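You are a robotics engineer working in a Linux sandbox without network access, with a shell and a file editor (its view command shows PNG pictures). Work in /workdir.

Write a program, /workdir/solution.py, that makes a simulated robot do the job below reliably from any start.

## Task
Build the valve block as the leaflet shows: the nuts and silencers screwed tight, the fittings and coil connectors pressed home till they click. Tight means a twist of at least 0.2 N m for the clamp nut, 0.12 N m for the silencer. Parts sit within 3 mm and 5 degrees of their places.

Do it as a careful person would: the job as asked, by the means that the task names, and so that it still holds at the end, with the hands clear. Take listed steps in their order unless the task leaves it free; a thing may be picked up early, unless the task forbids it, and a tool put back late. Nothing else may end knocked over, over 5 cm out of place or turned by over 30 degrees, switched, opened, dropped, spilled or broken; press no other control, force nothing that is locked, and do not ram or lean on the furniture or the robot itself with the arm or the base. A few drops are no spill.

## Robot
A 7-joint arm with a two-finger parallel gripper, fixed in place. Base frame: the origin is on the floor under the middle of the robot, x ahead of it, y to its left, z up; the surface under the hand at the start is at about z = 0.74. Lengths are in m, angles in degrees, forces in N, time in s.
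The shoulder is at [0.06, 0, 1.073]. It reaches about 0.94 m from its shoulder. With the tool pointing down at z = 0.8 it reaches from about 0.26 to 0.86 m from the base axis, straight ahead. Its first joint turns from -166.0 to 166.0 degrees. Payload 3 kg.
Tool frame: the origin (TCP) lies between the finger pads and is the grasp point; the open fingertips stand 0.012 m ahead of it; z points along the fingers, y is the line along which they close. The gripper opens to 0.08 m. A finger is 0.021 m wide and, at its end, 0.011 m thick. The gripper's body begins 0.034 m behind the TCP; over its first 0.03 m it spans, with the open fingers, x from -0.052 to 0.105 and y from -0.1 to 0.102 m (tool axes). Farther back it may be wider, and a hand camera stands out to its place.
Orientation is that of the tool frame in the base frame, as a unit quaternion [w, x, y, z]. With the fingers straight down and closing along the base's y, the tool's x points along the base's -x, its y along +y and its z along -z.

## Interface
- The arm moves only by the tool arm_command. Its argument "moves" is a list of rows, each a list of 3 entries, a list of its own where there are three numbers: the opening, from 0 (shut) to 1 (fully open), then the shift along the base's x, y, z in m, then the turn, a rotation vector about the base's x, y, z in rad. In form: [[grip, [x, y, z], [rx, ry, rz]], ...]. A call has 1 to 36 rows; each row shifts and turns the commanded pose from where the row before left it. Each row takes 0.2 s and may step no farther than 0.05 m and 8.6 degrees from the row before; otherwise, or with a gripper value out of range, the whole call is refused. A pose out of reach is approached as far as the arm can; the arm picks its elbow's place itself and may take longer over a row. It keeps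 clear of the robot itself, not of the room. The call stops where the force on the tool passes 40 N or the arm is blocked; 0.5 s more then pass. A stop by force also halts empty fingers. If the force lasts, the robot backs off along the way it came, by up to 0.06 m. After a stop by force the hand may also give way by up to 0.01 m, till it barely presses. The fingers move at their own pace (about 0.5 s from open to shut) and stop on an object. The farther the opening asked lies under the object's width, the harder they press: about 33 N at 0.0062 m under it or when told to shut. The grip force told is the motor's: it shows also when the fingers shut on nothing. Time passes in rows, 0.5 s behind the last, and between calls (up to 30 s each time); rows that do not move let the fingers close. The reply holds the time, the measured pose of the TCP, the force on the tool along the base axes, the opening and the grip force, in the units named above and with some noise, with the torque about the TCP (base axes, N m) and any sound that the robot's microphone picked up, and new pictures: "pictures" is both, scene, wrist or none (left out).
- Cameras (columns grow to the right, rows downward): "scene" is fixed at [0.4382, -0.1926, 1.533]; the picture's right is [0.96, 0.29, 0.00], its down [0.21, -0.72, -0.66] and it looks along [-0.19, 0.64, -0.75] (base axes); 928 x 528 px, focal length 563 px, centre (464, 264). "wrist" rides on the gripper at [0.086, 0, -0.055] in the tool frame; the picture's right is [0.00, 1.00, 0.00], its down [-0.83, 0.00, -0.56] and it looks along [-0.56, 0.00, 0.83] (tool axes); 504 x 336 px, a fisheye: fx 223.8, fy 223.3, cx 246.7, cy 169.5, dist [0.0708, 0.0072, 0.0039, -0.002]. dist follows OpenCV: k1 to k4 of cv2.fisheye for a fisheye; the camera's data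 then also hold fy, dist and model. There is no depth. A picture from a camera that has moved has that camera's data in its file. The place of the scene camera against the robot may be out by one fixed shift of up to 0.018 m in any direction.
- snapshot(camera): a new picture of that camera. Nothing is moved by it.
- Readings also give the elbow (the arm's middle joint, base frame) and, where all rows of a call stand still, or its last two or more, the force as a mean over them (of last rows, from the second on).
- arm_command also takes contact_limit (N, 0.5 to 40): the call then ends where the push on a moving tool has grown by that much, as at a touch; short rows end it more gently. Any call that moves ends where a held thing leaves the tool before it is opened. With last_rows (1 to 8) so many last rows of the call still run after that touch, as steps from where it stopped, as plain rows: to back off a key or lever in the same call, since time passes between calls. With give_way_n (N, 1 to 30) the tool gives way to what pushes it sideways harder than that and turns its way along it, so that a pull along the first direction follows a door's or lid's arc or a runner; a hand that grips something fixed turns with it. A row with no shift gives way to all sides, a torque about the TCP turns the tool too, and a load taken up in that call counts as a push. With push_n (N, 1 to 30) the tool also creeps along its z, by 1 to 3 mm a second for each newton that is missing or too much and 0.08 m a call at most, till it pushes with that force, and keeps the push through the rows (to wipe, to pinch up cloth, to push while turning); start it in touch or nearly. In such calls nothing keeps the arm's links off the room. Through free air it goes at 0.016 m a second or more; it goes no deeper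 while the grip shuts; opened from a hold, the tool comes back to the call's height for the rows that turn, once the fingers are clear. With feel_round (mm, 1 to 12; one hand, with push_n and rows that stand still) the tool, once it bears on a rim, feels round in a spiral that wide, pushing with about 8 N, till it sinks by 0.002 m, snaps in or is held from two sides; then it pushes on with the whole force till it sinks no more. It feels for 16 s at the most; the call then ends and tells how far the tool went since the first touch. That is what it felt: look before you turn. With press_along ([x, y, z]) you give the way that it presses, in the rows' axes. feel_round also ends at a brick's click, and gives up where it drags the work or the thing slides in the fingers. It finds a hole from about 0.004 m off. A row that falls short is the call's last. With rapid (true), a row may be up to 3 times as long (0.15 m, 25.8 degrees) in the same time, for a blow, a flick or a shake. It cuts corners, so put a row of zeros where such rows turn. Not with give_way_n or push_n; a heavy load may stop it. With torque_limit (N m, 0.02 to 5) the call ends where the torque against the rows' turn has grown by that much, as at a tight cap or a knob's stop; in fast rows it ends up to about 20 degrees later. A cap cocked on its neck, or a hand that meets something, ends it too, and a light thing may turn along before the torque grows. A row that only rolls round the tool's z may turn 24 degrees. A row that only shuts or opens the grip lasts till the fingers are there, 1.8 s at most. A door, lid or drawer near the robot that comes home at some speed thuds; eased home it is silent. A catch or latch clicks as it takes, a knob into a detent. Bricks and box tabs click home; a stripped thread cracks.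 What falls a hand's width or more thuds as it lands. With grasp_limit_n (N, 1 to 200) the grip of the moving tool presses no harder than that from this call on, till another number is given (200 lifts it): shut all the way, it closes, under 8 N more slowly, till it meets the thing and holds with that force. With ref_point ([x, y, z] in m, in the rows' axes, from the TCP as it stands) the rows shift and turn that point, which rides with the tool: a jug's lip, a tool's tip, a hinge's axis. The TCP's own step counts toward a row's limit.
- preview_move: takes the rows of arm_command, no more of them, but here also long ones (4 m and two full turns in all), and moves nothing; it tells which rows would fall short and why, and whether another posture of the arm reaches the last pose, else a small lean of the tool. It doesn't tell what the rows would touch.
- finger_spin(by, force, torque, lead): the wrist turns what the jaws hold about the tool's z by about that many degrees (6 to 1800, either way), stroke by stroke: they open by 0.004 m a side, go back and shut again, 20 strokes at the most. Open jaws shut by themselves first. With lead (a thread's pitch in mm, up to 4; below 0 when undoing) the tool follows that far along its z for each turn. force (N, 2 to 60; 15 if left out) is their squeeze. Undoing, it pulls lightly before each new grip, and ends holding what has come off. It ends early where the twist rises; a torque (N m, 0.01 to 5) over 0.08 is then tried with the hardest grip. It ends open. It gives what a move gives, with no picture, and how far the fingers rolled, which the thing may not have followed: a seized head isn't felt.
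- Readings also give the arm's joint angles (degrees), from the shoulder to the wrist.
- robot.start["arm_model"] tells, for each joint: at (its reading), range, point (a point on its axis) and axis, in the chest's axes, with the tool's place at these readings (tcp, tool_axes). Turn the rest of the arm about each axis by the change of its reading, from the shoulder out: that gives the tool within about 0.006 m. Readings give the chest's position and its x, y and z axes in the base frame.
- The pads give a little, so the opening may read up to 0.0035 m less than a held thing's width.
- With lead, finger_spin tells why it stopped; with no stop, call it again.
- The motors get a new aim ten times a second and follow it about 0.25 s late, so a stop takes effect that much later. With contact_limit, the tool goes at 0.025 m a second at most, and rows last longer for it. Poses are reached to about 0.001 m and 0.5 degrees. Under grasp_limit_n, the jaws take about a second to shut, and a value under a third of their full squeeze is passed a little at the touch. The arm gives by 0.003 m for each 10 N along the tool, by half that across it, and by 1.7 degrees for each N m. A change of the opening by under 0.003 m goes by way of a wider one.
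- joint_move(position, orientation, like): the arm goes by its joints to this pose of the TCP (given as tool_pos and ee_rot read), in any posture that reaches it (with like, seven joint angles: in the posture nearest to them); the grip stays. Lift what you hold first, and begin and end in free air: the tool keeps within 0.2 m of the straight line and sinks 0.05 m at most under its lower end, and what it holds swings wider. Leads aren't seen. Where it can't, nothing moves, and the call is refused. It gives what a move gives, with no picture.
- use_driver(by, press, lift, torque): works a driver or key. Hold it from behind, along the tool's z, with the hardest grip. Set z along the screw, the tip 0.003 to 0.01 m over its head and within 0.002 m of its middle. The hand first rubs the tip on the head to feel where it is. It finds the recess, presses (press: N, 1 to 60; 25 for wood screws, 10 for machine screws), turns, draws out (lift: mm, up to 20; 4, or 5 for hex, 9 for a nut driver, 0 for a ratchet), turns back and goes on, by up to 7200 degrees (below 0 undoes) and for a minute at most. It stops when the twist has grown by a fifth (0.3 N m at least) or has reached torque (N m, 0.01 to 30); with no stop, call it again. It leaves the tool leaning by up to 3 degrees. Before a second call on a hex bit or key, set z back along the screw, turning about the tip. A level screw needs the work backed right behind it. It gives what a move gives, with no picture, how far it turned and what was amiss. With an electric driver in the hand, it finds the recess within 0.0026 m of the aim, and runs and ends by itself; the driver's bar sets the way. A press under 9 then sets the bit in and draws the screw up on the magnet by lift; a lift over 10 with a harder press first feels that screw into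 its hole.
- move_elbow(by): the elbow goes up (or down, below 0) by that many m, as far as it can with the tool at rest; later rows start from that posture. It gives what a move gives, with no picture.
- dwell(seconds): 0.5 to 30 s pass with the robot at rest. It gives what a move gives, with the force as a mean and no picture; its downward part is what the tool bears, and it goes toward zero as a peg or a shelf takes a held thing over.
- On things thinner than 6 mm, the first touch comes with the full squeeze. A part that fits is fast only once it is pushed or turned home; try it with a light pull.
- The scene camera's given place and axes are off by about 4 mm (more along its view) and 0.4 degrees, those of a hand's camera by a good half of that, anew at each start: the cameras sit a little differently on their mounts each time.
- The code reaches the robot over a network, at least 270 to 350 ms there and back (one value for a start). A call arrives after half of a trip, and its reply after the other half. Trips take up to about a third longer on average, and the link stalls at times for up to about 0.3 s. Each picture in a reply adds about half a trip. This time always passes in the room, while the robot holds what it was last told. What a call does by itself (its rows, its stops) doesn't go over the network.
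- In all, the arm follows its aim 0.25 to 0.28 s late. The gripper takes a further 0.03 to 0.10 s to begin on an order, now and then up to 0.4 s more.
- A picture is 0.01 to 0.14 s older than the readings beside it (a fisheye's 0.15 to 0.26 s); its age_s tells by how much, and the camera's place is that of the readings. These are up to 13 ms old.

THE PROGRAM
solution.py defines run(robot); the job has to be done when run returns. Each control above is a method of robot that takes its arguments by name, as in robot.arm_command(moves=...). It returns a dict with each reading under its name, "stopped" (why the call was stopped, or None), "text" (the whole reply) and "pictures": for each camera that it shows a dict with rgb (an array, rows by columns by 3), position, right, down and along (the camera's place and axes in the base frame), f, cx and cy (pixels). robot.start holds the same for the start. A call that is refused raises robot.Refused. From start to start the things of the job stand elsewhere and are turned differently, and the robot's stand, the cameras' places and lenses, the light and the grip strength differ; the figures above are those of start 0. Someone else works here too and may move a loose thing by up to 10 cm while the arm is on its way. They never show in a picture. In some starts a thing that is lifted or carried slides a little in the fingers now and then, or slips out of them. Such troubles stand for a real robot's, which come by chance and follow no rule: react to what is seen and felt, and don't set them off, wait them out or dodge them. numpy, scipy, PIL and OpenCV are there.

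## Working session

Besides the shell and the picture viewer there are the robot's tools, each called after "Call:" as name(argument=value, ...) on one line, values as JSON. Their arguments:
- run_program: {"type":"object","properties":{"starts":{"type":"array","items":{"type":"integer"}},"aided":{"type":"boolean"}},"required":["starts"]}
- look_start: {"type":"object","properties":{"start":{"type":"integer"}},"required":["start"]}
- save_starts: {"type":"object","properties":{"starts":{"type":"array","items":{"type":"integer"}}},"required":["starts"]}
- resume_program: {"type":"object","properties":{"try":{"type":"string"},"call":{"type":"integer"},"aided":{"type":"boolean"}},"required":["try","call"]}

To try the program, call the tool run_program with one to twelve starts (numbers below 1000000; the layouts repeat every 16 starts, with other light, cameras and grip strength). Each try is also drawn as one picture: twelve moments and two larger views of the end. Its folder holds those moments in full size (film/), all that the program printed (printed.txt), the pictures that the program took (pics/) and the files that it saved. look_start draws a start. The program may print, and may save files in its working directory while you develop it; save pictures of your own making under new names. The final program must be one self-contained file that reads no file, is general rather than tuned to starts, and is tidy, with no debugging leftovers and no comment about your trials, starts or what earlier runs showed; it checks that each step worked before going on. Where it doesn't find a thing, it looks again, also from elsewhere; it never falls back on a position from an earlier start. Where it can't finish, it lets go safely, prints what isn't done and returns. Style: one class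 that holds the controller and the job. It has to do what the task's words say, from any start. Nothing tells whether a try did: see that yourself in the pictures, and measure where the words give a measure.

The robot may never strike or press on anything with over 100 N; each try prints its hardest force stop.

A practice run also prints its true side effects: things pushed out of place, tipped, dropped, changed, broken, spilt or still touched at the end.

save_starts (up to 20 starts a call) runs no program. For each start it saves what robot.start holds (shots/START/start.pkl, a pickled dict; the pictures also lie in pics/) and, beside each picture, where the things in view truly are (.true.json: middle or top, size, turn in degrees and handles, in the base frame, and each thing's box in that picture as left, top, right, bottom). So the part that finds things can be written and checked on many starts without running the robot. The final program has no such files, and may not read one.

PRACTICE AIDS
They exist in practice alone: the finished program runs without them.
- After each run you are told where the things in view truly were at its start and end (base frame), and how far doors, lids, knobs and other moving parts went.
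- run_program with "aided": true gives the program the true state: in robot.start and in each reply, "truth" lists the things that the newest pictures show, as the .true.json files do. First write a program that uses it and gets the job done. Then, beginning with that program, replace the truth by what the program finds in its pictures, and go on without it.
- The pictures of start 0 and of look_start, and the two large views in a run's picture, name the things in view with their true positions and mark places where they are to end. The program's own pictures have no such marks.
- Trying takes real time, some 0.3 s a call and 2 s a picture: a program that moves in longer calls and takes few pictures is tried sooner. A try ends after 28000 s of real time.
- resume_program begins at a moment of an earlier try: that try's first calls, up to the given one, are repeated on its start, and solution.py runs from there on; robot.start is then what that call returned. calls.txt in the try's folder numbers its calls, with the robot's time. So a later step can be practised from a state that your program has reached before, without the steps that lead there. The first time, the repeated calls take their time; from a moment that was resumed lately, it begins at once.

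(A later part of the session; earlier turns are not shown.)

```bash
cd /workdir; cat src/c_vision0.py src/d_vision1.py src/e_vision2.py
```

```text
# Cameras

def project(view, points):
    """Pixels, as column + 1j * row, of points given in the camera's frame."""
    right, below, ahead = np.moveaxis(points, -1, 0)
    if view.lens is None:
        scale = 1 / np.maximum(ahead, 1)
    else:
        radius = np.sqrt(right * right + below * below) + 1e-6
        angle = np.minimum(np.arctan2(radius, ahead), 1.6)
        scale = angle * np.polyval(view.lens, angle * angle) / radius
    return right * scale * view.focal[0] + view.centre[0] + 1j * (below * scale * view.focal[1] + view.centre[1])


@lru_cache
def pixel_rays(size, focal, centre, lens):
    """Direction of every pixel in the camera's frame."""
    flat = (np.stack(np.indices(size)[::-1], -1) - centre) / focal
    radius = length(flat) + 1e-9
    angle = np.arctan(radius) if lens is None else radius
    for _ in range(0 if lens is None else 8):
        angle = radius / np.polyval(lens, angle ** 2)
    return np.dstack([flat * (np.sin(angle) / radius)[..., None], np.cos(angle)]).astype(np.float32)


def make_view(picture, mount=np.eye(4)):
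    """A picture with its camera, whose given place is corrected by the mount."""
    axes = np.transpose([picture['right'], picture['down'], picture['along']])
    given = shift(*np.multiply(picture['position'], 1000) - TABLE_HEIGHT * Z)
    given[:3, :3] = Rotation.from_matrix(axes).as_matrix()
    lens = (*picture['dist'][::-1], 1.0) if 'dist' in picture else None
    focal, centre = (picture['f'], picture.get('fy', picture['f'])), (picture['cx'] - 0.5, picture['cy'] - 0.5)
    image = cv2.GaussianBlur(picture['rgb'].astype(np.float32), (0, 0), 0.6)
    rays = pixel_rays(image.shape[:2], focal, centre, lens)
    rim = cv2.dilate(np.uint8((picture['rgb'].max(2) < 3) & (rays[..., 2] < 0.6)), np.ones((9, 9))) > 0
    rim[:3] = rim[-3:] = rim[:, :3] = rim[:, -3:] = True
    return Record(image=image, given=given, pose=given @ mount, rays=rays, rim=rim, masks=[],
                  lens=lens and np.float32(lens), focal=focal, centre=centre)


def pixel_index(view, pixels):
    """Flat index of the nearest pixels; outside the picture, that of its rim."""
    height, width = view.image.shape[:2]
    rows, columns = (pixels.imag + 0.5).astype(np.int32), (pixels.real + 0.5).astype(np.int32)
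    return rows.clip(0, height - 1) * width + columns.clip(0, width - 1)


def paint(view, solids, pose):
    """Adds solids to what the view is expected to show."""
    local = inv(view.pose) @ pose
    eye, axes = inv(local)[:3, 3].astype(np.float32), local[:3, :3].astype(np.float32)
    for body in solids:
        along = np.linspace(body.edges[:, 0], body.edges[:, 1], 7).reshape(-1, 3)
        points = apply(local, along)
        if points[:, 2].max() > 0:
            pixels = project(view, points)
            window = tuple(slice(max(int(line.min()) - 3, 0), max(int(line.max()) + 4, 0))
                           for line in (pixels.imag, pixels.real))
            depth = entry(body, eye, view.rays[window] @ axes)
            nearer = depth < view.depth[window]
            view.depth[window][nearer] = depth[nearer]
            view.expected[window][nearer] = SHADE[body.colour]


def expect(view, scenery):
    """Works out the depth and colour of each pixel from the view's masks and some pairs of solids and pose."""
    view.depth = np.where(view.rim, 0, 1e4).astype(np.float32)
    view.expected = np.full(view.rim.shape, SHADE['unknown'], np.uint8)
    for solids, pose in view.masks + scenery:
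        paint(view, solids, pose)


# Finding things

def find_edges(view, pixels, normals, span):
    """Offset along each normal to the clearest edge nearby, and how clear that is."""
    offsets = np.arange(-span - 1, span + 1.01, 0.25)
    path = pixels[:, None] + offsets * normals[:, None]
    profile = cv2.remap(view.image, np.float32(path.real), np.float32(path.imag), cv2.INTER_CUBIC)
    slope, offsets = length(profile[:, 4:] - profile[:, :-4]), offsets[3:-3]
    before, here, after = slope[:, :-2], slope[:, 1:-1], slope[:, 2:]
    peaks = np.sqrt(here) * (here >= before) * (here > after) * np.exp(-0.5 * (offsets / span) ** 2)
    best = np.arange(len(pixels)), peaks.argmax(1)
    fine = 0.125 * (before - after)[best] / np.minimum((before + after - 2 * here)[best], -1e-6)
    return offsets[best[1]] + fine.clip(-0.25, 0.25), (here[best] / 12).clip(0, 1) * (peaks[best] > 1)


def align(shape, pose, views, spread, axes=np.eye(4), spans=(3, 2, 1.5, 1.5), mount=(1e-3,) * 6):
    """Fits a shape's edges to those in the views.

    The spread tells how far the pose may shift and turn along the given axes, the mount the same
    for the camera on the hand. Returns the pose, the camera's correction and the share that fits.
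    """
    pivot = axes.copy()
    pivot[:3, 3] = apply(pose, shape.middle)
    stiffness = np.diag((0.7 / np.maximum(np.r_[spread, mount], 1e-3)) ** 2)
    state, share = np.zeros(12), 0.0
    for span in spans:
        states = state + np.r_[np.zeros((1, 12)), 0.02 * np.eye(12)]
        poses = pivot @ motion(states[:, :6]) @ inv(pivot) @ pose
        slopes, misses, weights = [np.zeros((0, 12))], [[]], [[]]
        for view in views:
            local = inv(view.pose @ motion(states[:, 6:])) @ poses
            points = apply(local[0], shape.edges.points)
            shown = length(points) < view.depth.ravel()[pixel_index(view, project(view, points))] - 0.5
            shown &= edges_in_sight(shape.solids, shape.edges, inv(local[0])[:3, 3])
            if shown.any():
                pixels = project(view, apply(local, shape.edges.points[shown]))
                ahead = project(view, apply(local[0], (shape.edges.points + shape.edges.ways)[shown]))
                normals = 1j * np.exp(1j * np.angle(ahead - pixels[0]))
                offsets, clearness = find_edges(view, pixels[0], normals, span)
                slopes.append(((pixels[1:] - pixels[0]) / normals).real.T / 0.02)
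                misses.append(offsets)
                weights.append([clearness * shape.edges.size[shown], shape.edges.size[shown]])
        if len(slopes) == 1:
            break
        slopes, misses = np.concatenate(slopes), np.concatenate(misses)
        weights, sizes = np.concatenate(weights[1:], 1)
        step = np.zeros(12)
        for _ in range(8):
            trust = weights / (1 + ((misses - slopes @ step) / (0.25 * span)) ** 2) / 2
            step = np.linalg.solve(slopes.T @ (slopes * trust[:, None]) + stiffness,
                                   slopes.T @ (trust * misses) - stiffness @ state)
        state = state + step
        share = weights[abs(misses - slopes @ step) < 0.6].sum() / sizes.sum()
    return pivot @ motion(state[:6]) @ inv(pivot) @ pose, motion(state[6:]), share


def tones(image):
    logs = np.log(image)
    return np.stack([logs[..., 0] - logs[..., 1], logs[..., 2] - logs[..., 1], logs.mean(-1)], -1)


def pale_blue(view):
    """Pixels that are pale blue beside the greys of the room."""
    red, blue, bright = np.moveaxis(tones(cv2.GaussianBlur(view.image, (0, 0), 1.5) + 10), -1, 0)
    pale = (blue - red < 0.7) & (bright > np.percentile(bright, 90) - 1.1)
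    return (pale & (abs(red - np.percentile(red[pale], 75) + 0.17) < 0.08)
            & (abs(blue - np.percentile(blue[pale], 25) - 0.2) < 0.13))


def table_plane(view):
    """Where each pixel's ray meets the height of the table top; far away for rays that do not."""
    rays, eye = view.rays @ view.pose[:3, :3].T, view.pose[:3, 3]
    return (eye - rays * (eye[2] / np.minimum(rays[..., 2:], -0.01)))[..., :2]


def find_table(views, masks, shoulder):
    """The table top and the walls at it, given its pixels. Its frame stands on the edge nearest the robot."""
    flats, points = [table_plane(view) for view in views], []
    for flat, mask in zip(flats, masks):
        mask = cv2.morphologyEx(np.uint8(mask & (length(flat) < 1500)), cv2.MORPH_OPEN, np.ones((5, 5)))
        count, labels, patches, _ = cv2.connectedComponentsWithStats(cv2.dilate(mask, np.ones((15, 15))))
        if count > 1:
            points.append(flat[(labels == 1 + patches[1:, cv2.CC_STAT_AREA].argmax()) & (mask > 0)])
    if not points:
        raise RuntimeError('the table is not in sight')
    points = np.concatenate(points)
    middle, _, angle = cv2.minAreaRect(np.float32(points))
    frame = max(turn(Z, angle + np.arange(0, 360, 90)), key=lambda axes: axes[:2, 1] @ (middle - shoulder[:2]))
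    low, high = np.percentile(points @ frame[:2, :2], (0.02, 99.98), axis=0)
    pose, (width, depth) = frame @ shift((low[0] + high[0]) / 2, low[1]), high - low

    red, blue, _ = np.concatenate([tones(view.image + 10).reshape(-1, 3) for view in views]).T
    across, along = ((np.concatenate(flats).reshape(-1, 2) - pose[:2, 3]) @ pose[:2, :2]).T
    walls = [box('unknown', width + 400, 200, 0, 900, y=depth + OVERHANG + 100)]
    for side in -1, 1:
        strip = (abs(side * across - width / 2 - 100) < 70) & (abs(along - depth / 2) < depth / 2)
        if (blue - red > 0.8)[strip].sum() > 0.15 * strip.sum():
            walls.append(box('unknown', 200, 3 * depth, 0, 900, side * (width / 2 + OVERHANG + 100)))
    return Record(pose=pose, width=width, depth=depth, walls=walls,
                  solids=[box('table', width, depth, -20, -3, y=depth / 2)])


def read_colours(view, table):
    """Rates each pixel for each colour, given pixels most of which show the table."""
    pixels = view.image[table if table.sum() > 500 else ~view.rim]
    redness = tones(pixels + 10)[:, 0]
    reference = np.median(pixels[abs(redness - np.percentile(redness, 30)) < 0.04], 0)
    relative = view.image / reference + 0.08
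    seen = tones(relative).reshape(-1, 3).T.copy()
    view.fit = np.zeros((len(COLOURS), seen.shape[1]), np.float16)
    for index, clusters in enumerate(COLOURS.values()):
        for middle, spread in np.float32(clusters):
            distance = (((seen - middle[:, None]) / spread[:, None]) ** 2).sum(0)
            view.fit[index] = np.maximum(view.fit[index], 1 / (1 + (distance / 5) ** 2))
    view.fit[SHADE['unknown']] = 0.7
    across, along = (cv2.Sobel(np.log(relative), -1, *order, scale=1 / 8) for order in ((1, 0), (0, 1)))
    xx, yy, xy = (cv2.GaussianBlur((one * other).sum(-1), (0, 0), 0.7).ravel()
                  for one, other in ((across, across), (along, along), (across, along)))
    view.grain = ((yy - xx - 2j * xy) / (xx + yy + 0.03 ** 2)).astype(np.complex64)


def score(shape, poses, views, fine=True):
    """Rates poses by colours and edges: how much they explain, what share of the most, and that most."""
    total, possible = np.zeros((2, len(poses)))
    for view in views:
        local = (inv(view.pose) @ poses).astype(np.float32)
        middle = apply(local, shape.middle)
        rows = np.flatnonzero(middle[:, 2] + shape.radius > 0.4 * length(middle))
        if not len(rows):
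            continue
        local, middle = local[rows, :3], middle[rows]
        towards = -(middle[:, None] @ local[..., :3])[:, 0]
        sight = (towards @ SIGHTS.T).argmax(1)
        points, colours, worth = (probe(shape, shape.middle + towards, 300) if fine
                                  else (column[sight] for column in shape.probes))
        points, count = local[..., :3] @ points + local[..., 3:], colours.shape[1]
        pixels = project(view, points.swapaxes(1, 2)).reshape(-1, 3, count)
        index = pixel_index(view, pixels[:, :2])
        distance = np.sqrt((points[..., :2 * count] ** 2).sum(1)).reshape(-1, 2, count)
        weights = (distance < view.depth.take(index) - 0.5) / count
        weights *= (worth * (200 / length(middle)).clip(max=1.5)[:, None])[..., None]
        spots, ways = index[:, 0], pixels[:, 2] - pixels[:, 1]
        gains = view.fit[colours, spots] - view.fit[view.expected.take(spots), spots]
        agreement = (view.grain.take(index[:, 1]) * ways.conj() / (ways + 1e-6)).real
        total[rows] += (weights[:, 0] * gains + weights[:, 1] * agreement).sum(1)
        possible[rows] += weights.sum((1, 2))
    quality = total / (possible + 100)
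    return Record(merit=total * abs(quality), quality=quality, seen=possible / shape.probes[2].sum(1).mean())


def guesses(shape, views, count, chance):
    """Resting poses that put the shape's key colour on pixels which show it and are not yet explained."""
    keyed = shape.faces.points[shape.faces.colour == shape.key]
    found = []
    for view in views:
        rays = view.rays.reshape(-1, 3) @ view.pose[:3, :3].T
        eye, depth, expected = view.pose[:3, 3], view.depth.ravel(), view.expected.ravel()
        gain = view.fit[shape.key] - np.take_along_axis(view.fit, expected[None], 0)[0]
        pixels = np.flatnonzero((gain > 0.4) & (expected != SHADE['unknown']) & (rays[:, 2] < -0.3))
        pixels = pixels[eye[2] + rays[pixels, 2] * depth[pixels] < BLOCK_TOP + 1]
        if len(pixels):
            pixels = chance.choice(pixels, count // len(views))
            poses = turn(Z, chance.uniform(0, 360, len(pixels))) @ chance.choice(shape.rests, len(pixels))
            poses[:, 2, 3] += (eye[2] + rays[pixels, 2] * depth[pixels]).clip(0) * (chance.random(len(pixels)) < 0.5)
            points = np.einsum('nij,nj->ni', poses[:, :3], np.c_[chance.choice(keyed, len(pixels)), np.ones(len(pixels))])
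            poses[:, :3, 3] += eye + rays[pixels] * ((points[:, 2] - eye[2]) / rays[pixels, 2])[:, None] - points
            found.append(poses)
    return np.concatenate([np.zeros((0, 4, 4))] + found)


def level_axes(poses):
    """Level frames headed along the first axis of each pose that lies flat."""
    flat = np.where(abs(poses[..., 2:3, 0]) < 0.7, poses[..., :2, 0], poses[..., :2, 2])
    return turn(Z, np.degrees(np.arctan2(flat[..., 1], flat[..., 0])))


def evolve(shape, poses, views, spread, chance, axes=None, rounds=5, keep=3, brood=30):
    """Improves poses by random steps that shrink; returns the best distinct ones, best first."""
    merits = score(shape, poses, views, fine=False).merit
    for age in range(rounds + 1):
        order = np.argsort(-merits)
        marks = apply(poses[order], shape.marks)
        alive, free = [], np.ones(len(order), bool)
        while free.any() and len(alive) < max(keep * 0.75 ** age, min(keep, 5)):
            alive.append(free.argmax())
            free &= length(marks - marks[alive[-1]]).max(1) > min(0.6 * shape.radius, 15) * 0.85 ** age
        poses, merits = poses[order[alive]], merits[order[alive]]
        if age < rounds:
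            parents = np.repeat(poses, brood, 0)
            pivots = level_axes(parents) if axes is None else np.tile(axes, (len(parents), 1, 1))
            pivots[:, :3, 3] = apply(parents, shape.middle)
            steps = chance.laplace(size=(len(parents), 6)) * (chance.random((len(parents), 6)) < 0.65)
            young = pivots @ motion(steps * spread * 0.72 ** age) @ inv(pivots) @ parents
            poses = np.concatenate([poses, young])
            merits = np.concatenate([merits, score(shape, young, views, fine=False).merit])
    return poses


def slides(shape, reach):
    """Spread for a thing that lies flat; the clamp bar may also slope along its length."""
    swing = np.degrees(reach / shape.radius)
    return np.array([2 * reach, reach, reach, 0, swing, swing] if shape.slopes else [reach, reach, 0, 0, 0, swing])


def settle(shape, poses, views, spread, chance, axes=None, **effort):
    """The best pose near the given ones, fitted to the edges, with its rating."""
    poses = evolve(shape, poses, views, spread, chance, axes, **effort)[:2]
    spans = (2, 1.5) if shape.radius < 60 else (6, 3, 2, 1.5)
    poses = np.array([align(shape, pose, views, spread, level_axes(pose) if axes is None else axes, spans)[0]
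                      for pose in poses])
    rating = score(shape, poses, views)
    best = rating.merit.argmax()
    return Record(pose=poses[best], **{name: values[best] for name, values in vars(rating).items()})


def untwisted(shape, pose, like):
    """A round thing's pose, turned about its own axis to agree with another."""
    change = inv(like) @ pose
    twist = np.degrees(np.arctan2(change[1, 0] - change[0, 1], change[0, 0] + change[1, 1]))
    return pose @ turn(Z, -twist) if shape.is_round else pose


def stands(pose):
    """Whether a part is upright on the table."""
    return pose[2, 2] > 0.9999 and abs(pose[2, 3]) < 0.5


def identify(shape, near, views, chance):
    """Decides how a thing lies at a place: in one of its resting poses, or else propped up on something."""
    middle, floor = apply(near, shape.middle), max(apply(near, shape.corners)[:, 2].min(), 0)
    headings = shift(middle[0], middle[1]) @ level_axes(near) @ turn(Z, np.arange(0, 360, 180 if shape.slopes else 30))
    found = [settle(shape, shift(z=height) @ headings @ rest, views, slides(shape, 3 + shape.radius / 50), chance, keep=5)
             for rest in shape.rests for height in ({0, floor} if floor > 3 else {0})]
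    found[0].merit *= 1.04
    best = max(found, key=lambda match: match.merit)
    if len(shape.rests) > 1:
        spread = np.r_[2, 2, 3, np.degrees([3 / shape.radius] * 3)]
        propped = settle(shape, np.array([match.pose for match in found]), views, spread, chance, brood=60)
        if propped.merit > 1.12 * best.merit:
            return propped
    return best


def search(shape, views, chance):
    """The likeliest place of a thing among what the views show and is not yet explained."""
    poses = guesses(shape, views, 2500, chance)
    if not len(poses):
        return None
    poses = evolve(shape, poses, views, slides(shape, 1.5 + shape.radius / 12), chance, rounds=7, keep=50, brood=10)
    return identify(shape, poses[score(shape, poses, views).merit.argmax()], views, chance)
```

```bash
cd /workdir; cat src/f_arm.py src/g_plan.py
```

```text
# The arm

def tool_pose(reading):
    pose = shift(*np.multiply(reading['tool_pos'], 1000) - TABLE_HEIGHT * Z)
    pose[:3, :3] = Rotation.from_quat(np.roll(reading['ee_rot'], -1)).as_matrix()
    return pose


def make_arm(start):
    """The arm's joints at the start, their useful ranges, and points that enclose its wrist and its column."""
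    model = start['arm_model']
    pivots = (np.array(model['point']) + start['chest position']) * 1000 - TABLE_HEIGHT * Z
    axes, limits = unit(np.array(model['axis'])), np.array(model['range'])
    limits[3, 0] = 32  # the elbow is straight well before its limit
    balls = pivots[5], pivots[5] + 75 * axes[5], pivots[6] - 90 * axes[6]
    return Record(rest=np.array(model['at']), limits=limits, pivots=pivots, axes=axes, tool=tool_pose(start),
                  wrist=np.concatenate([middle + 58 * SIGHTS for middle in balls]),
                  column=[rod('unknown', 115, 0, pivots[0, 2] + 70, *pivots[0, :2])])


def links(arm, joints):
    """How each link has moved since the start, for each set of joint angles."""
    turns = (joints - arm.rest)[..., None] * arm.axes
    moves = motion(np.concatenate([0 * turns, turns], -1))
    moves[..., :3, 3] = arm.pivots - np.einsum('njab,jb->nja', moves[..., :3, :3], arm.pivots)
    for joint in range(1, 7):
        moves[:, joint] = moves[:, joint - 1] @ moves[:, joint]
    return moves


def solve(arm, tools, joints):
    """Joint angles near the given ones that reach the tool poses, with the third joint kept as it is."""
    joints, free = joints + np.zeros((len(tools), 7)), [0, 1, 3, 4, 5, 6]
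    for _ in range(12):
        moves = links(arm, joints)
        reached = moves[:, 6] @ arm.tool
        miss = np.c_[tools[:, :3, 3] - reached[:, :3, 3], 300 * np.radians(spin(reached, tools))]
        if abs(miss).max() < 0.3:
            break
        axes = np.einsum('njab,jb->nja', moves[..., :3, :3], arm.axes)
        pivots = np.einsum('njab,jb->nja', moves[..., :3, :3], arm.pivots) + moves[..., :3, 3]
        effects = np.concatenate([np.cross(axes, reached[:, None, :3, 3] - pivots), 300 * axes], 2)[:, free]
        step = np.linalg.solve(effects @ effects.swapaxes(1, 2) + 100 * np.eye(6), effects @ miss[..., None])[..., 0]
        joints[:, free] += np.degrees(step / np.maximum(1, abs(step).max(1, keepdims=True) / 0.5))
        joints[:, :6] = joints[:, :6].clip(*arm.limits[:6].T)
    return joints, length(miss) < 1


def strain(arm, joints):
    """A cost that grows toward the joints' limits."""
    margins = np.minimum(joints - arm.limits[:, 0], arm.limits[:, 1] - joints)
    costs = 3 * ((1 - margins / 25).clip(0) ** 2).sum(1) + (joints[:, 4] / 70) ** 2
    return np.where(margins.min(1) > 5, costs + abs(joints[:, 6] - arm.limits[6].mean()) / 300, np.inf)


# Keeping clear

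CELL = 1.5
MAX_LEAN = 63
MARGINS = 1.5, 3, 4.5, 7.5, 12
ROOM_COSTS = np.array([np.inf, 12, 4, 1.5, 0.5, 0])


def make_ground(table, obstacles):
    """Height map round the table, grown by each margin, and how much bare table there is round each cell."""
    border = round(150 / CELL)
    frame = shift(table.width / 2 + border * CELL, border * CELL) @ inv(table.pose)
    heights = np.zeros((round(table.depth / CELL) + 2 * border, round(table.width / CELL) + 2 * border), np.float32)
    for solids, pose in obstacles:
        local = frame @ pose
        for body in solids:
            corners = apply(local, body.corners)[:, 1::-1] / CELL
            low, high = np.int32([corners.min(0), corners.max(0) + 2]).clip(0, heights.shape)
            window = slice(low[0], high[0]), slice(low[1], high[1])
            rows, columns = np.mgrid[window]
            eyes = apply(inv(local), np.dstack([columns * CELL, rows * CELL, np.full(rows.shape, 1000)]))
            heights[window] = np.maximum(heights[window], 1000 - entry(body, eyes, -local[None, 2:3, :3]))
    layers = []
    for margin in MARGINS:
        disc = np.uint8(np.hypot(*np.mgrid[-8:9, -8:9]) < margin / CELL + 0.5)
        layers.append(cv2.dilate(heights + (heights > 0) * np.float32(max(0.6 * margin - 1.5, 0)), disc) + 1.5)
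    bare = np.pad(np.uint8(heights == 0)[border:-border, border:-border], border)
    return Record(frame=frame, size=heights.shape, layers=np.reshape(layers, (len(MARGINS), -1)),
                  space=CELL * cv2.distanceTransform(bare, cv2.DIST_L2, 5).ravel())


def cells(ground, poses, points):
    """Map cells and heights of points that are carried to each of the poses."""
    local = np.float32(ground.frame @ poses)
    across, along, height = np.moveaxis(local[..., :3, :3] @ np.float32(points.T) + local[..., :3, 3:], -2, 0)
    rows, columns = np.int32(along / CELL + 0.5), np.int32(across / CELL + 0.5)
    return rows.clip(0, ground.size[0] - 1) * ground.size[1] + columns.clip(0, ground.size[1] - 1), height


def room(ground, poses, points):
    """For each pose, how many of the margins all the points keep."""
    index, height = cells(ground, poses, points)
    near = np.nonzero(height < ground.layers[-1].take(index))
    kept = np.full(len(poses), len(MARGINS))
    np.minimum.at(kept, near[0], (height[near] > ground.layers[:, index[near]]).sum(0))
    return kept


@lru_cache(64)
def hand_points(narrow, wide):
    """Points on the hand as its fingers go from one opening to another."""
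    solids = hand_solids(narrow)[:4] + hand_solids(wide)
    return np.r_[edge_points(solids[:8], 3).points, edge_points(solids[8:], 6).points,
                 face_points(solids[8:], 2000).points]


def lean_costs(downness, limit):
    lean = np.degrees(np.arccos(downness.clip(-1, 1)))
    return np.where(lean < limit, (lean / 20) ** 2 + 0.6 * (lean > 7), np.inf)


def raised(poses, height):
    return shift(z=(height - poses[..., 2, 3]).clip(0)) @ poses


def postures(arm, ground, tools):
    """The best joint angles for each tool pose, which is to be reached from above, and their costs."""
    wrist = tools[:, :3, 3] - 200 * tools[:, :3, 2] - arm.pivots[0]
    bearing = np.degrees(np.arctan2(wrist[:, 1], wrist[:, 0]))
    yaw = np.degrees(np.arctan2(-tools[:, 0, 1] - tools[:, 1, 0], tools[:, 1, 1] - tools[:, 0, 0]))
    best, costs, middle = np.zeros((len(tools), 7)), np.full(len(tools), np.inf), arm.limits[6].mean()
    for swivel, bend, penalty in (0, 45, 0), (0, -15, 1), (30, 25, 2.5), (-30, 25, 2.5):
        rows = np.flatnonzero((costs > penalty + 1) & (length(wrist) < 810))
        if not len(rows):
            break
        guess = np.tile([-swivel, 25.0, swivel, 120, 0, bend, 0], (len(rows), 1))
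        guess[:, [0, 6]] += np.c_[bearing, bearing - yaw][rows]
        low, reached = solve(arm, tools[rows], guess)
        low[:, 6] = (low[:, 6] - middle + 180) % 360 - 180 + middle
        high, also_reached = solve(arm, raised(tools[rows], 140), low)
        cost = penalty + sum(strain(arm, joints) + ROOM_COSTS[room(ground, links(arm, joints)[:, 5], arm.wrist)]
                             for joints in (low, high)) / 2
        better = reached & also_reached & (abs(high - low).max(1) < 35) & (cost < costs[rows])
        best[rows[better]], costs[rows[better]] = low[better], cost[better]
    return best, costs


def rate(arm, ground, tools, hands, lean=MAX_LEAN):
    """Costs of tool poses, a row of them for each hand; infinite where it touches or is out of reach."""
    costs = lean_costs(-tools[..., 2, 2], lean)
    for row, poses, points in zip(costs, tools, hands):
        row[row < np.inf] += ROOM_COSTS[room(ground, poses[row < np.inf], points)]
    costs[costs < np.inf] += postures(arm, ground, tools[costs < np.inf])[1]
    return costs


def plan_route(arm, ground, ends, end_joints, lowest, points, hub):
    """Low tool poses and their joint angles, by which the arm can swing from above one end to above the other."""
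    wanted = max(room(ground, raised(ends, 500), points).min(), 1)
    heights = [lowest] + [height for height in (60, 80, 100, 115, 130, 150, 180, 220, 280) if height > lowest]
    detours = (), ((0, 0.35),), ((1, 0.35),), ((0, 0.35), (1, 0.35)), ((0, 0.9), (1, 0.9))
    for height, detour in sorted(product(heights, detours), key=lambda way: way[0] + 45 * len(way[1])):
        stops = (0, 0), *detour, (1, 0)
        tools = raised(np.array([shift(*pull * (hub - ends[end, :3, 3])[:2]) @ ends[end] for end, pull in stops]), height)
        joints, reached = solve(arm, tools, end_joints[[end for end, _ in stops]])
        if reached[1:].all() and strain(arm, joints[1:]).max() < np.inf:
            moves = links(arm, np.concatenate([np.linspace(one, other, 3 + int(abs(other - one).sum() / 2))
                                               for one, other in zip(joints, joints[1:])]))
            path = shift(z=-10) @ moves[:, 6] @ arm.tool
            if (path[:, 2, 3].min() > height - 50 and room(ground, moves[:, 5], arm.wrist).min() > 0
                    and room(ground, path, points).min() >= wanted):
                return tools, joints
    raise RuntimeError('no clear way for the hand')


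# Grasps

RELEASE_GAP = 7


def handling(holds, symmetry, entry, push, rest=0, lean=33, steady=True, clicks=False, thread=None):
    """How a kind of part is grasped and seated.

    Each hold is a heading of the fingers, a width, the middle of the contact and a cost. The part looks the
    same after a turn by its symmetry. It meets its seat at the entry height and, pushed, sinks to its rest.
    """
    pad_spots = (0, 7, 0), (0, 3, 1), (0, 9.5, 2), (5, 7, 2), (-5, 7, 2), (5, 9.5, 3), (-5, 9.5, 3)
    heading, width, x, y, z, cost, flip, tilt, aside, ahead, off_middle, gap, tight = np.array([
        (*hold, flip, tilt, *spot, *gap) for hold, flip, tilt, spot, gap
        in product(holds, (0, 180), range(-180, 180, 10), pad_spots, ((16, 0), (9, 2.5)))]).T
    return Record(grasps=down(x, y, z, heading + flip, tilt) @ shift(-aside, 0, -ahead), widths=width,
                  openings=width + gap, costs=cost + off_middle + tight, twins=turn(Z, np.arange(0, 360, symmetry)),
                  entry=entry, push=push, rest=rest, lean=lean, steady=steady, clicks=clicks, thread=thread)


def make_handlings():
    """A thread has the degrees it runs, the tool's height over the seat, the twist needed and the twist aimed at."""
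    block = [(0, 56, 0, 0, 15, 0.5)] + [(90, 22, 0, y, 16, 1 + abs(y) / 8) for y in (-12, 0, 12)]
    valve = handling(block + [(0, 20.9, 0, 17.3, 33.5, 0), (90, 20.8, 0, 17.3, 33.5, 2)], 360, 8, 12)
    return {
        'silencer': handling([(0, 24.4, 0, 0, 19, 0)], 15, 7, 4, 3, MAX_LEAN, steady=False,
                             thread=Record(run=1060, height=29, needed=0.12, aim=0.175)),
        'fitting': handling([(0, 14, 0, 0, 19.5, 0), (0, 14, 0, 0, 24, 1)], 15, 9, 10, 0, MAX_LEAN,
                            steady=False, clicks=True),
        'red valve': valve, 'green valve': valve, 'blue valve': valve,
        'blanking block': handling(block, 180, 8, 12),
        'clamp bar': handling([(0, 16, x, 0, 7, abs(x) / 12) for x in (0, 9, 16, 23, -16, 35, -35, 50, -50)],
                              180, 23, 10, lean=12),
        'nut': handling([(0, 26.8, 0, 0, 8, 0)], 15, 14, 4, 6, MAX_LEAN,
                        thread=Record(run=2100, height=18, needed=0.2, aim=0.29)),
        'connector': handling([(0, 21.6, 0, 0, 12, 0)], 90, 7, 10, clicks=True),
    }


def make_seats():
    """The places on the manifold, with the leaflet's steps that fill them."""
    steps = ([('silencer', *port, 24) for port in SILENCER_PORTS],
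             [('fitting', *port, 22) for port in FITTING_PORTS],
             [(name, x, 16, BLOCK_TOP) for name, x in STATIONS.items()],
             [('clamp bar', 0, 10, 57.5)],
             [('nut', *stud, 67.5) for stud in STUDS],
             [('connector', x, 33.3, BLOCK_TOP + 40) for name, x in STATIONS.items() if 'valve' in name])
    return [Record(name=name, place=shift(*place), step=number, part=None, done=False, turned=0.0)
            for number, step in enumerate(steps, 2) for name, *place in step]


def fits_in_hand(part, index):
    """Whether a grasp leaves the part touched by the pads alone."""
    kind = part.kind
    points = hand_points(round(kind.widths[index] + 4), round(kind.openings[index]))
    points = apply(kind.grasps[index], points[length(points) < 130])
    return all((points @ body.planes[:, :3].T + body.planes[:, 3]).max(1).min() > 1.2 for body in part.shape.solids)


def releasing_hand(width):
    return hand_points(round(width), round(width + RELEASE_GAP))


def plan_move(arm, ground, part, pose, goals=None, extras=0.0, lean=MAX_LEAN):
    """The cheapest grasp that works where a part lies and, if there are goals, at one of them."""
    kind, starts = part.kind, pose @ part.kind.twins
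    bounds = kind.costs + lean_costs(-kind.grasps[:, :3, 2] @ starts[:, 2, :3].T, MAX_LEAN).min(1)
    if goals is not None:
        bounds += (lean_costs(-kind.grasps[:, :3, 2] @ goals[:, 2, :3].T, lean) + extras).min(1, initial=np.inf)
    best = Record(part=part, cost=np.inf)
    order = np.argsort(bounds)
    for batch in np.split(order, range(24, len(order), 24)):
        batch = batch[bounds[batch] < best.cost - 0.7]
        if not len(batch):
            break
        hands = [hand_points(round(kind.widths[index]), round(kind.openings[index])) for index in batch]
        picks = rate(arm, ground, starts @ kind.grasps[batch, None], hands)
        costs = kind.costs[batch] + picks.min(1)
        fit = np.flatnonzero(costs < best.cost)
        if goals is not None and len(fit):
            hands = [releasing_hand(width) for width in kind.widths[batch[fit]]]
            costs[fit] += (rate(arm, ground, goals @ kind.grasps[batch[fit], None], hands, lean) + extras).min(1)
        for row in np.argsort(costs):
            if costs[row] < best.cost and fits_in_hand(part, batch[row]):
                best = Record(part=part, cost=costs[row], start=starts[picks[row].argmin()],
                              grasp=kind.grasps[batch[row]], width=kind.widths[batch[row]],
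                              opening=kind.openings[batch[row]])
    return best


def parking_places(arm, ground, table, part):
    """Open places on the table for each way a part can rest and head, with costs that favour it upright."""
    across, along = np.meshgrid(np.linspace(-0.4, 0.4, 21) * table.width, np.arange(40, 0.7 * table.depth, 25))
    spots = (table.pose @ shift(across.T, along.T)).reshape(3, -1, 4, 4)
    awkward = ((length(spots[..., :2, 3] - arm.pivots[0, :2]) - 520) / 120) ** 2
    outline = part.shape.edges.points[::len(part.shape.edges.points) // 40]
    places, costs = [], []
    for rest, yaw in product(part.shape.rests, range(0, 360, 30)):
        poses = spots @ turn(Z, yaw) @ rest
        space = ground.space[cells(ground, poses, outline)[0]].min(-1)
        crowding = np.where(space > 10, 250 / (space + 1), np.inf) + awkward
        places += list(poses[range(3), crowding.argmin(1)])
        costs += list(crowding.min(1) + 25 * (1 - rest[2, 2]) + 40 * (rest[2, 2] > 0.9 and not part.kind.steady))
    return np.array(places), np.array(costs)
```

```bash
cd /workdir; sed -n 1,290p src/h_job.py
```

```text
class ValveBlockJob:
    """The controller and the job. A RuntimeError stands for a mishap, after which the table is looked over anew."""

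    def __init__(self, robot):
        self.robot, self.now = robot, robot.start
        self.aim, self.opening = self.tool, 1000 * self.now['width']
        self.arm = make_arm(robot.start)
        self.chance = np.random.default_rng(0)
        self.mount, self.table = np.eye(4), None
        self.held, self.grasp, self.width, self.clicked = None, None, 0.0, False
        self.seats, self.step = make_seats(), 1
        kinds = make_handlings()
        self.things = [Record(name=name, shape=shape, kind=kinds.get(name), pose=None, seat=None, misfits=0)
                       for name, shape in make_shapes().items()
                       for _ in range(max(1, sum(seat.name == name for seat in self.seats)))]
        self.leaflet, self.manifold = self.things[:2]

    # Moving

    @property
    def tool(self):
        return tool_pose(self.now)

    @property
    def joints(self):
        return np.array(self.now['joint angles'])

    def call(self, control, **arguments):
        """Works a control and returns why it stopped, if it did."""
        try:
            self.now = getattr(self.robot, control)(**arguments)
        except self.robot.Refused as refusal:
            raise RuntimeError(f'{control} was refused: {refusal}') from refusal
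        self.clicked |= any(sound in str(self.now.get('heard')) for sound in ('snap', 'click'))
        if self.held and 1000 * self.now['width'] < self.width - 6:
            part, self.held, self.aim = self.held, None, self.tool
            raise RuntimeError(f'the {part.name} slipped out of the fingers')
        return self.now['stopped']

    def glide(self, goal, speed=120.0, turning=40.0, least_rows=1, **limits):
        """Moves the tool along a straight line and returns whether one of the given limits stopped it."""
        way, swing = goal[:3, 3] - self.aim[:3, 3], spin(self.aim, goal)
        rows = max(least_rows, int(np.ceil(max(length(way) / speed, length(swing) / turning) / 0.2)))
        row = [min(self.opening / 80, 1.0), (way / rows / 1000).tolist(), np.radians(swing / rows).tolist()]
        for first in range(0, rows, 36):
            stopped = self.call('arm_command', moves=[row] * min(36, rows - first), **limits)
            if stopped:
                break
        lag = self.tool[:3, 3] - goal[:3, 3]
        if stopped and 'contact_limit' in limits:
            self.aim = shift(*unit(way) * (unit(way) @ lag)) @ goal
        elif stopped or length(lag) > 15:
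            self.aim = self.tool
            if 'torque_limit' not in limits:
                raise RuntimeError(stopped or 'the arm fell short')
        elif 'push_n' in limits:
            self.aim = shift(z=lag[2] - 0.3 * limits['push_n']) @ goal
        else:
            self.aim = goal
        return bool(stopped)

    def creep(self, goal, speed=25.0, force=4.0):
        """Moves the tool gently where nothing should be in the way."""
        if self.glide(goal, speed, contact_limit=force) and length(self.aim[:3, 3] - goal[:3, 3]) > 2:
            raise RuntimeError('the hand met something')

    def grip(self, opening):
        self.opening = opening
        self.glide(self.aim)

    def swing(self, goal, joints):
        position = (goal[:3, 3] + TABLE_HEIGHT * Z) / 1000
        orientation = np.roll(Rotation.from_matrix(goal[:3, :3]).as_quat(), 1)
        stopped = self.call('joint_move', position=position.tolist(), orientation=orientation.tolist(),
                            like=joints.tolist())
        self.aim = self.tool if stopped else goal
        if stopped:
            raise RuntimeError(stopped)

    def go(self, goal, above=0.0, opening=None):
        """Takes the hand up, across and down to a height above a goal, clear of all that is known."""
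        if self.held:
            points = np.r_[releasing_hand(self.width), apply(inv(self.grasp), self.held.shape.edges.points)]
        else:
            points = hand_points(round(self.opening), round(self.opening))
        ground, stop = self.ground(), shift(z=above) @ goal
        joints, costs = postures(self.arm, ground, goal[None])
        if costs[0] == np.inf:
            raise RuntimeError('a goal is out of reach')
        tools, joints = plan_route(self.arm, ground, np.array([self.aim, goal]), np.r_[[self.joints], joints],
                                   max(self.aim[2, 3], stop[2, 3]), points, apply(self.table.pose, 100 * Y))
        if tools[0, 2, 3] > self.aim[2, 3] + 1:
            self.glide(tools[0])
        for tool, posture in zip(tools[1:], joints[1:]):
            self.swing(tool, posture)
        if opening not in (None, self.opening) or self.aim[2, 3] > stop[2, 3] + 1:
            self.opening = self.opening if opening is None else opening
            self.glide(stop, 80)

    def feel(self):
        """The mean upward force on the tool."""
        self.call('dwell', seconds=1)
        return self.now['force'][2]

    def twist(self):
        """The mean torque against a turn that tightens."""
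        readings = []
        for _ in range(5):
            self.call('dwell', seconds=0.5)
            readings.append(self.now['torque'][2])
        return np.mean(readings)

    def let_go(self):
        """Takes the push off, opens the fingers a little and draws them up clear."""
        self.held = None
        if self.now['force'][2] > 2:
            self.glide(shift(z=0.3 * self.now['force'][2]) @ self.aim, 10)
        self.grip(self.width + RELEASE_GAP)
        self.glide(shift(z=25) @ self.aim, 30)

    # Knowing where things are

    def scenery(self, *left_out):
        """Solids and pose of each thing whose place is known."""
        for thing in self.things:
            if thing.seat:
                thing.pose = self.manifold.pose @ thing.seat.place
        if self.held:
            self.held.pose = self.tool @ inv(self.grasp)
        return [(thing.shape.solids, thing.pose) for thing in self.things
                if thing.pose is not None and not any(thing is other for other in left_out)]

    def ground(self, *left_out, step=0):
        """The map of what the hand must keep clear of, with the seats up to a step of the leaflet filled."""
        solids = {thing.name: thing.shape.solids for thing in self.things}
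        coming = [(solids[seat.name], self.manifold.pose @ seat.place) for seat in self.seats
                  if seat.step <= step and not seat.part]
        room_itself = [(self.table.walls, self.table.pose), (self.arm.column, np.eye(4))]
        return make_ground(self.table, room_itself + self.scenery(self.held, *left_out) + coming)

    def loose_parts(self):
        return [thing for thing in self.things if thing.kind and not thing.seat and thing.pose is not None]

    def expect(self, views, *left_out):
        for view in views:
            expect(view, [(self.table.solids, self.table.pose)] + self.scenery(*left_out))

    def look(self):
        view = make_view(self.robot.snapshot(camera='wrist')['pictures']['wrist'], self.mount)
        view.masks = [(hand_solids(round(1000 * self.now['width']))[:5], self.tool)]
        self.expect([view])
        read_colours(view, view.expected == SHADE['table'])
        return view

    def look_from(self, tools):
        """Views from those of the tool poses that can be reached."""
        ground, hand = self.ground(), hand_points(80, 80)
        costs = rate(self.arm, ground, np.array([tools]), [hand])[0]
        views = []
        for tool in np.array(tools)[costs < 10]:
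            self.go(tool)
            views.append(self.look())
        return views

    def look_round(self, part, views):
        """Adds close views of a part from other sides."""
        middle = apply(part.pose, part.shape.middle)
        tools = down(*middle, np.arange(0, 360, 20), [[0], [20], [40]]).reshape(-1, 4, 4) @ shift(z=-100)
        eyes = apply(tools, apply(inv(self.tool), views[-1].pose[:3, 3]))
        costs = rate(self.arm, self.ground(), tools[None], [hand_points(80, 80)])[0]
        costs += length(spin(self.aim, tools)) / 40
        for solids, pose in self.scenery(part):
            costs += 10 * ~in_sight(solids, apply(inv(pose), np.tile(middle, (len(eyes), 1))), apply(inv(pose), eyes))
        for _ in range(2):
            costs += 20 * (1 - length(eyes - views[-1].pose[:3, 3]) / 110).clip(0)
            views += self.look_from([tools[costs.argmin()]])

    def refit(self, thing, views, reach=1.5):
        """Corrects a thing's place on the table, and returns whether the views bear it out."""
        self.expect(views, thing)
        spread = slides(thing.shape, reach) * [1, 1, 0, 0, 0, 1]
        match = settle(thing.shape, thing.pose[None], views, spread, self.chance)
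        if match.quality > thing.shape.doubt and match.seen > 0.15:
            thing.pose = untwisted(thing.shape, match.pose, thing.pose)
            return True
        return False

    def refit_manifold(self, view):
        if not self.refit(self.manifold, [view]):
            raise RuntimeError('the manifold is not where it was')

    def refit_held(self, view):
        """Corrects the grasp by how the held part is seen to sit between the fingers."""
        part = self.held
        self.expect([view], part)
        snug, slid = (settle(part.shape, part.pose[None], [view], np.array(spread), self.chance, self.tool)
                      for spread in ((0.4, 0.2, 1.5, 0.2, 0.5, 0.2), (2, 0.3, 4, 0.5, 7, 0.5)))
        match = slid if slid.quality > max(1.25 * snug.quality, part.shape.doubt) else snug
        self.grasp = inv(untwisted(part.shape, match.pose, part.pose)) @ self.tool

    def find(self, thing, views):
        """Searches the views for a thing and enters it in them."""
        match = search(thing.shape, views, self.chance)
        if match and match.quality > thing.shape.doubt:
            thing.pose = match.pose
            for view in views:
                paint(view, thing.shape.solids, thing.pose)

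    def overview(self, spread=0.0):
        """Views of the whole table; with a spread, from places and directions that differ at random."""
        places = [(0, 115, 90), (-0.24, 115, 90), (-0.21, 245, 115), (0.28, 245, 70), (0.24, 115, 90)]
        places = places + spread * self.chance.uniform(-1, 1, (5, 3)) * (0.06, 50, 50)
        return self.look_from([self.table.pose @ down(x * self.table.width, y, 215, yaw) for x, y, yaw in places])

    def survey(self, views):
        """Finds everything afresh, and looks again from elsewhere while something is missing."""
        for _ in range(3):
            moved = not self.refit(self.manifold, views)
            for thing in self.things[2:]:
                if not thing.seat and thing is not self.held:
                    thing.pose = None
            if moved:
                self.expect(views, self.manifold, *(seat.part for seat in self.seats))
                self.find(self.manifold, views)
            self.expect(views)
            for thing in self.things:
                if thing.pose is None:
                    self.find(thing, views)
            if all(thing.pose is not None for thing in self.things):
                break
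            views = views[-5:] + self.overview(1.0)

    def come_over_table(self):
        """Finds the table in the scene camera's picture and brings the arm over it with the elbow on top."""
        view = make_view(self.robot.snapshot(camera='scene')['pictures']['scene'])
        self.table = find_table([view], [pale_blue(view)], self.arm.pivots[0])
        goal = apply(self.table.pose, np.array([0, 115, 280]))
        for _ in range(6):
            roll = 0 if abs(self.joints[2]) < 60 else self.arm.limits[6].mean() - self.joints[6]
            try:
                self.glide(shift(*goal - self.aim[:3, 3]) @ self.aim @ turn(Z, np.clip(roll, -60, 60)))
            except RuntimeError:
                self.aim = self.tool
            if length(goal - self.aim[:3, 3]) < 20 and abs(self.joints[2]) < 60:
                return
            self.call('move_elbow', by=0.3)
        raise RuntimeError('the arm does not come over the table')

    def get_bearings(self):
        """Finds the manifold, calibrates the hand's camera on it, then measures the table and finds the parts."""
        views = []
        for attempt in range(4):
            views = self.overview(min(attempt, 1))
            self.leaflet.pose = None
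            self.expect(views)
            self.find(self.leaflet, views)
            self.find(self.manifold, views)
            if self.manifold.pose is not None:
                break
        else:
            raise RuntimeError('the manifold is not in sight')
        x, y = self.manifold.pose[:2, 3] - self.arm.pivots[0, :2]
        frame = shift(*self.manifold.pose[:3, 3]) @ turn(Z, np.degrees(np.arctan2(y, x)))
        close = self.look_from([frame @ down(*place) for place in (
            (0, -30, 120, -85), (30, 0, 120, 0), (60, 0, 130, 0, -25), (-30, 0, 130, 0, 25), (0, 30, 120, 85))])
        self.expect(views + close, self.manifold)
        self.manifold.pose, self.mount, share = align(
            self.manifold.shape, self.manifold.pose, views + close, (10, 10, 0, 0, 0, 2),
            spans=(12, 8, 6, 4, 3, 2, 1.5, 1.5), mount=(4, 4, 4, 0.5, 0.5, 0.5))
        if share < 0.5:
            raise RuntimeError('the views of the manifold do not agree')
        for view in views:
            view.pose = view.given @ self.mount
        masks = [(view.fit[SHADE['table']].reshape(view.rim.shape) > 0.6) & (view.depth > 150) for view in views]
        self.table = find_table(views, masks, self.arm.pivots[0])
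        self.refit(self.leaflet, views, 5)
        self.survey(views)

    def inspect(self, part, tool, opening):
        """Looks closely at how a part lies, and at its neighbours."""
        self.go(tool, max(100 - tool[2, 3], 60), opening)
        views = [self.look()]
        self.expect(views, part)
        match = identify(part.shape, part.pose, views, self.chance)
        if not stands(match.pose) or not stands(part.pose):
            self.look_round(part, views)
            self.expect(views, part)
            match = identify(part.shape, part.pose, views, self.chance)
```

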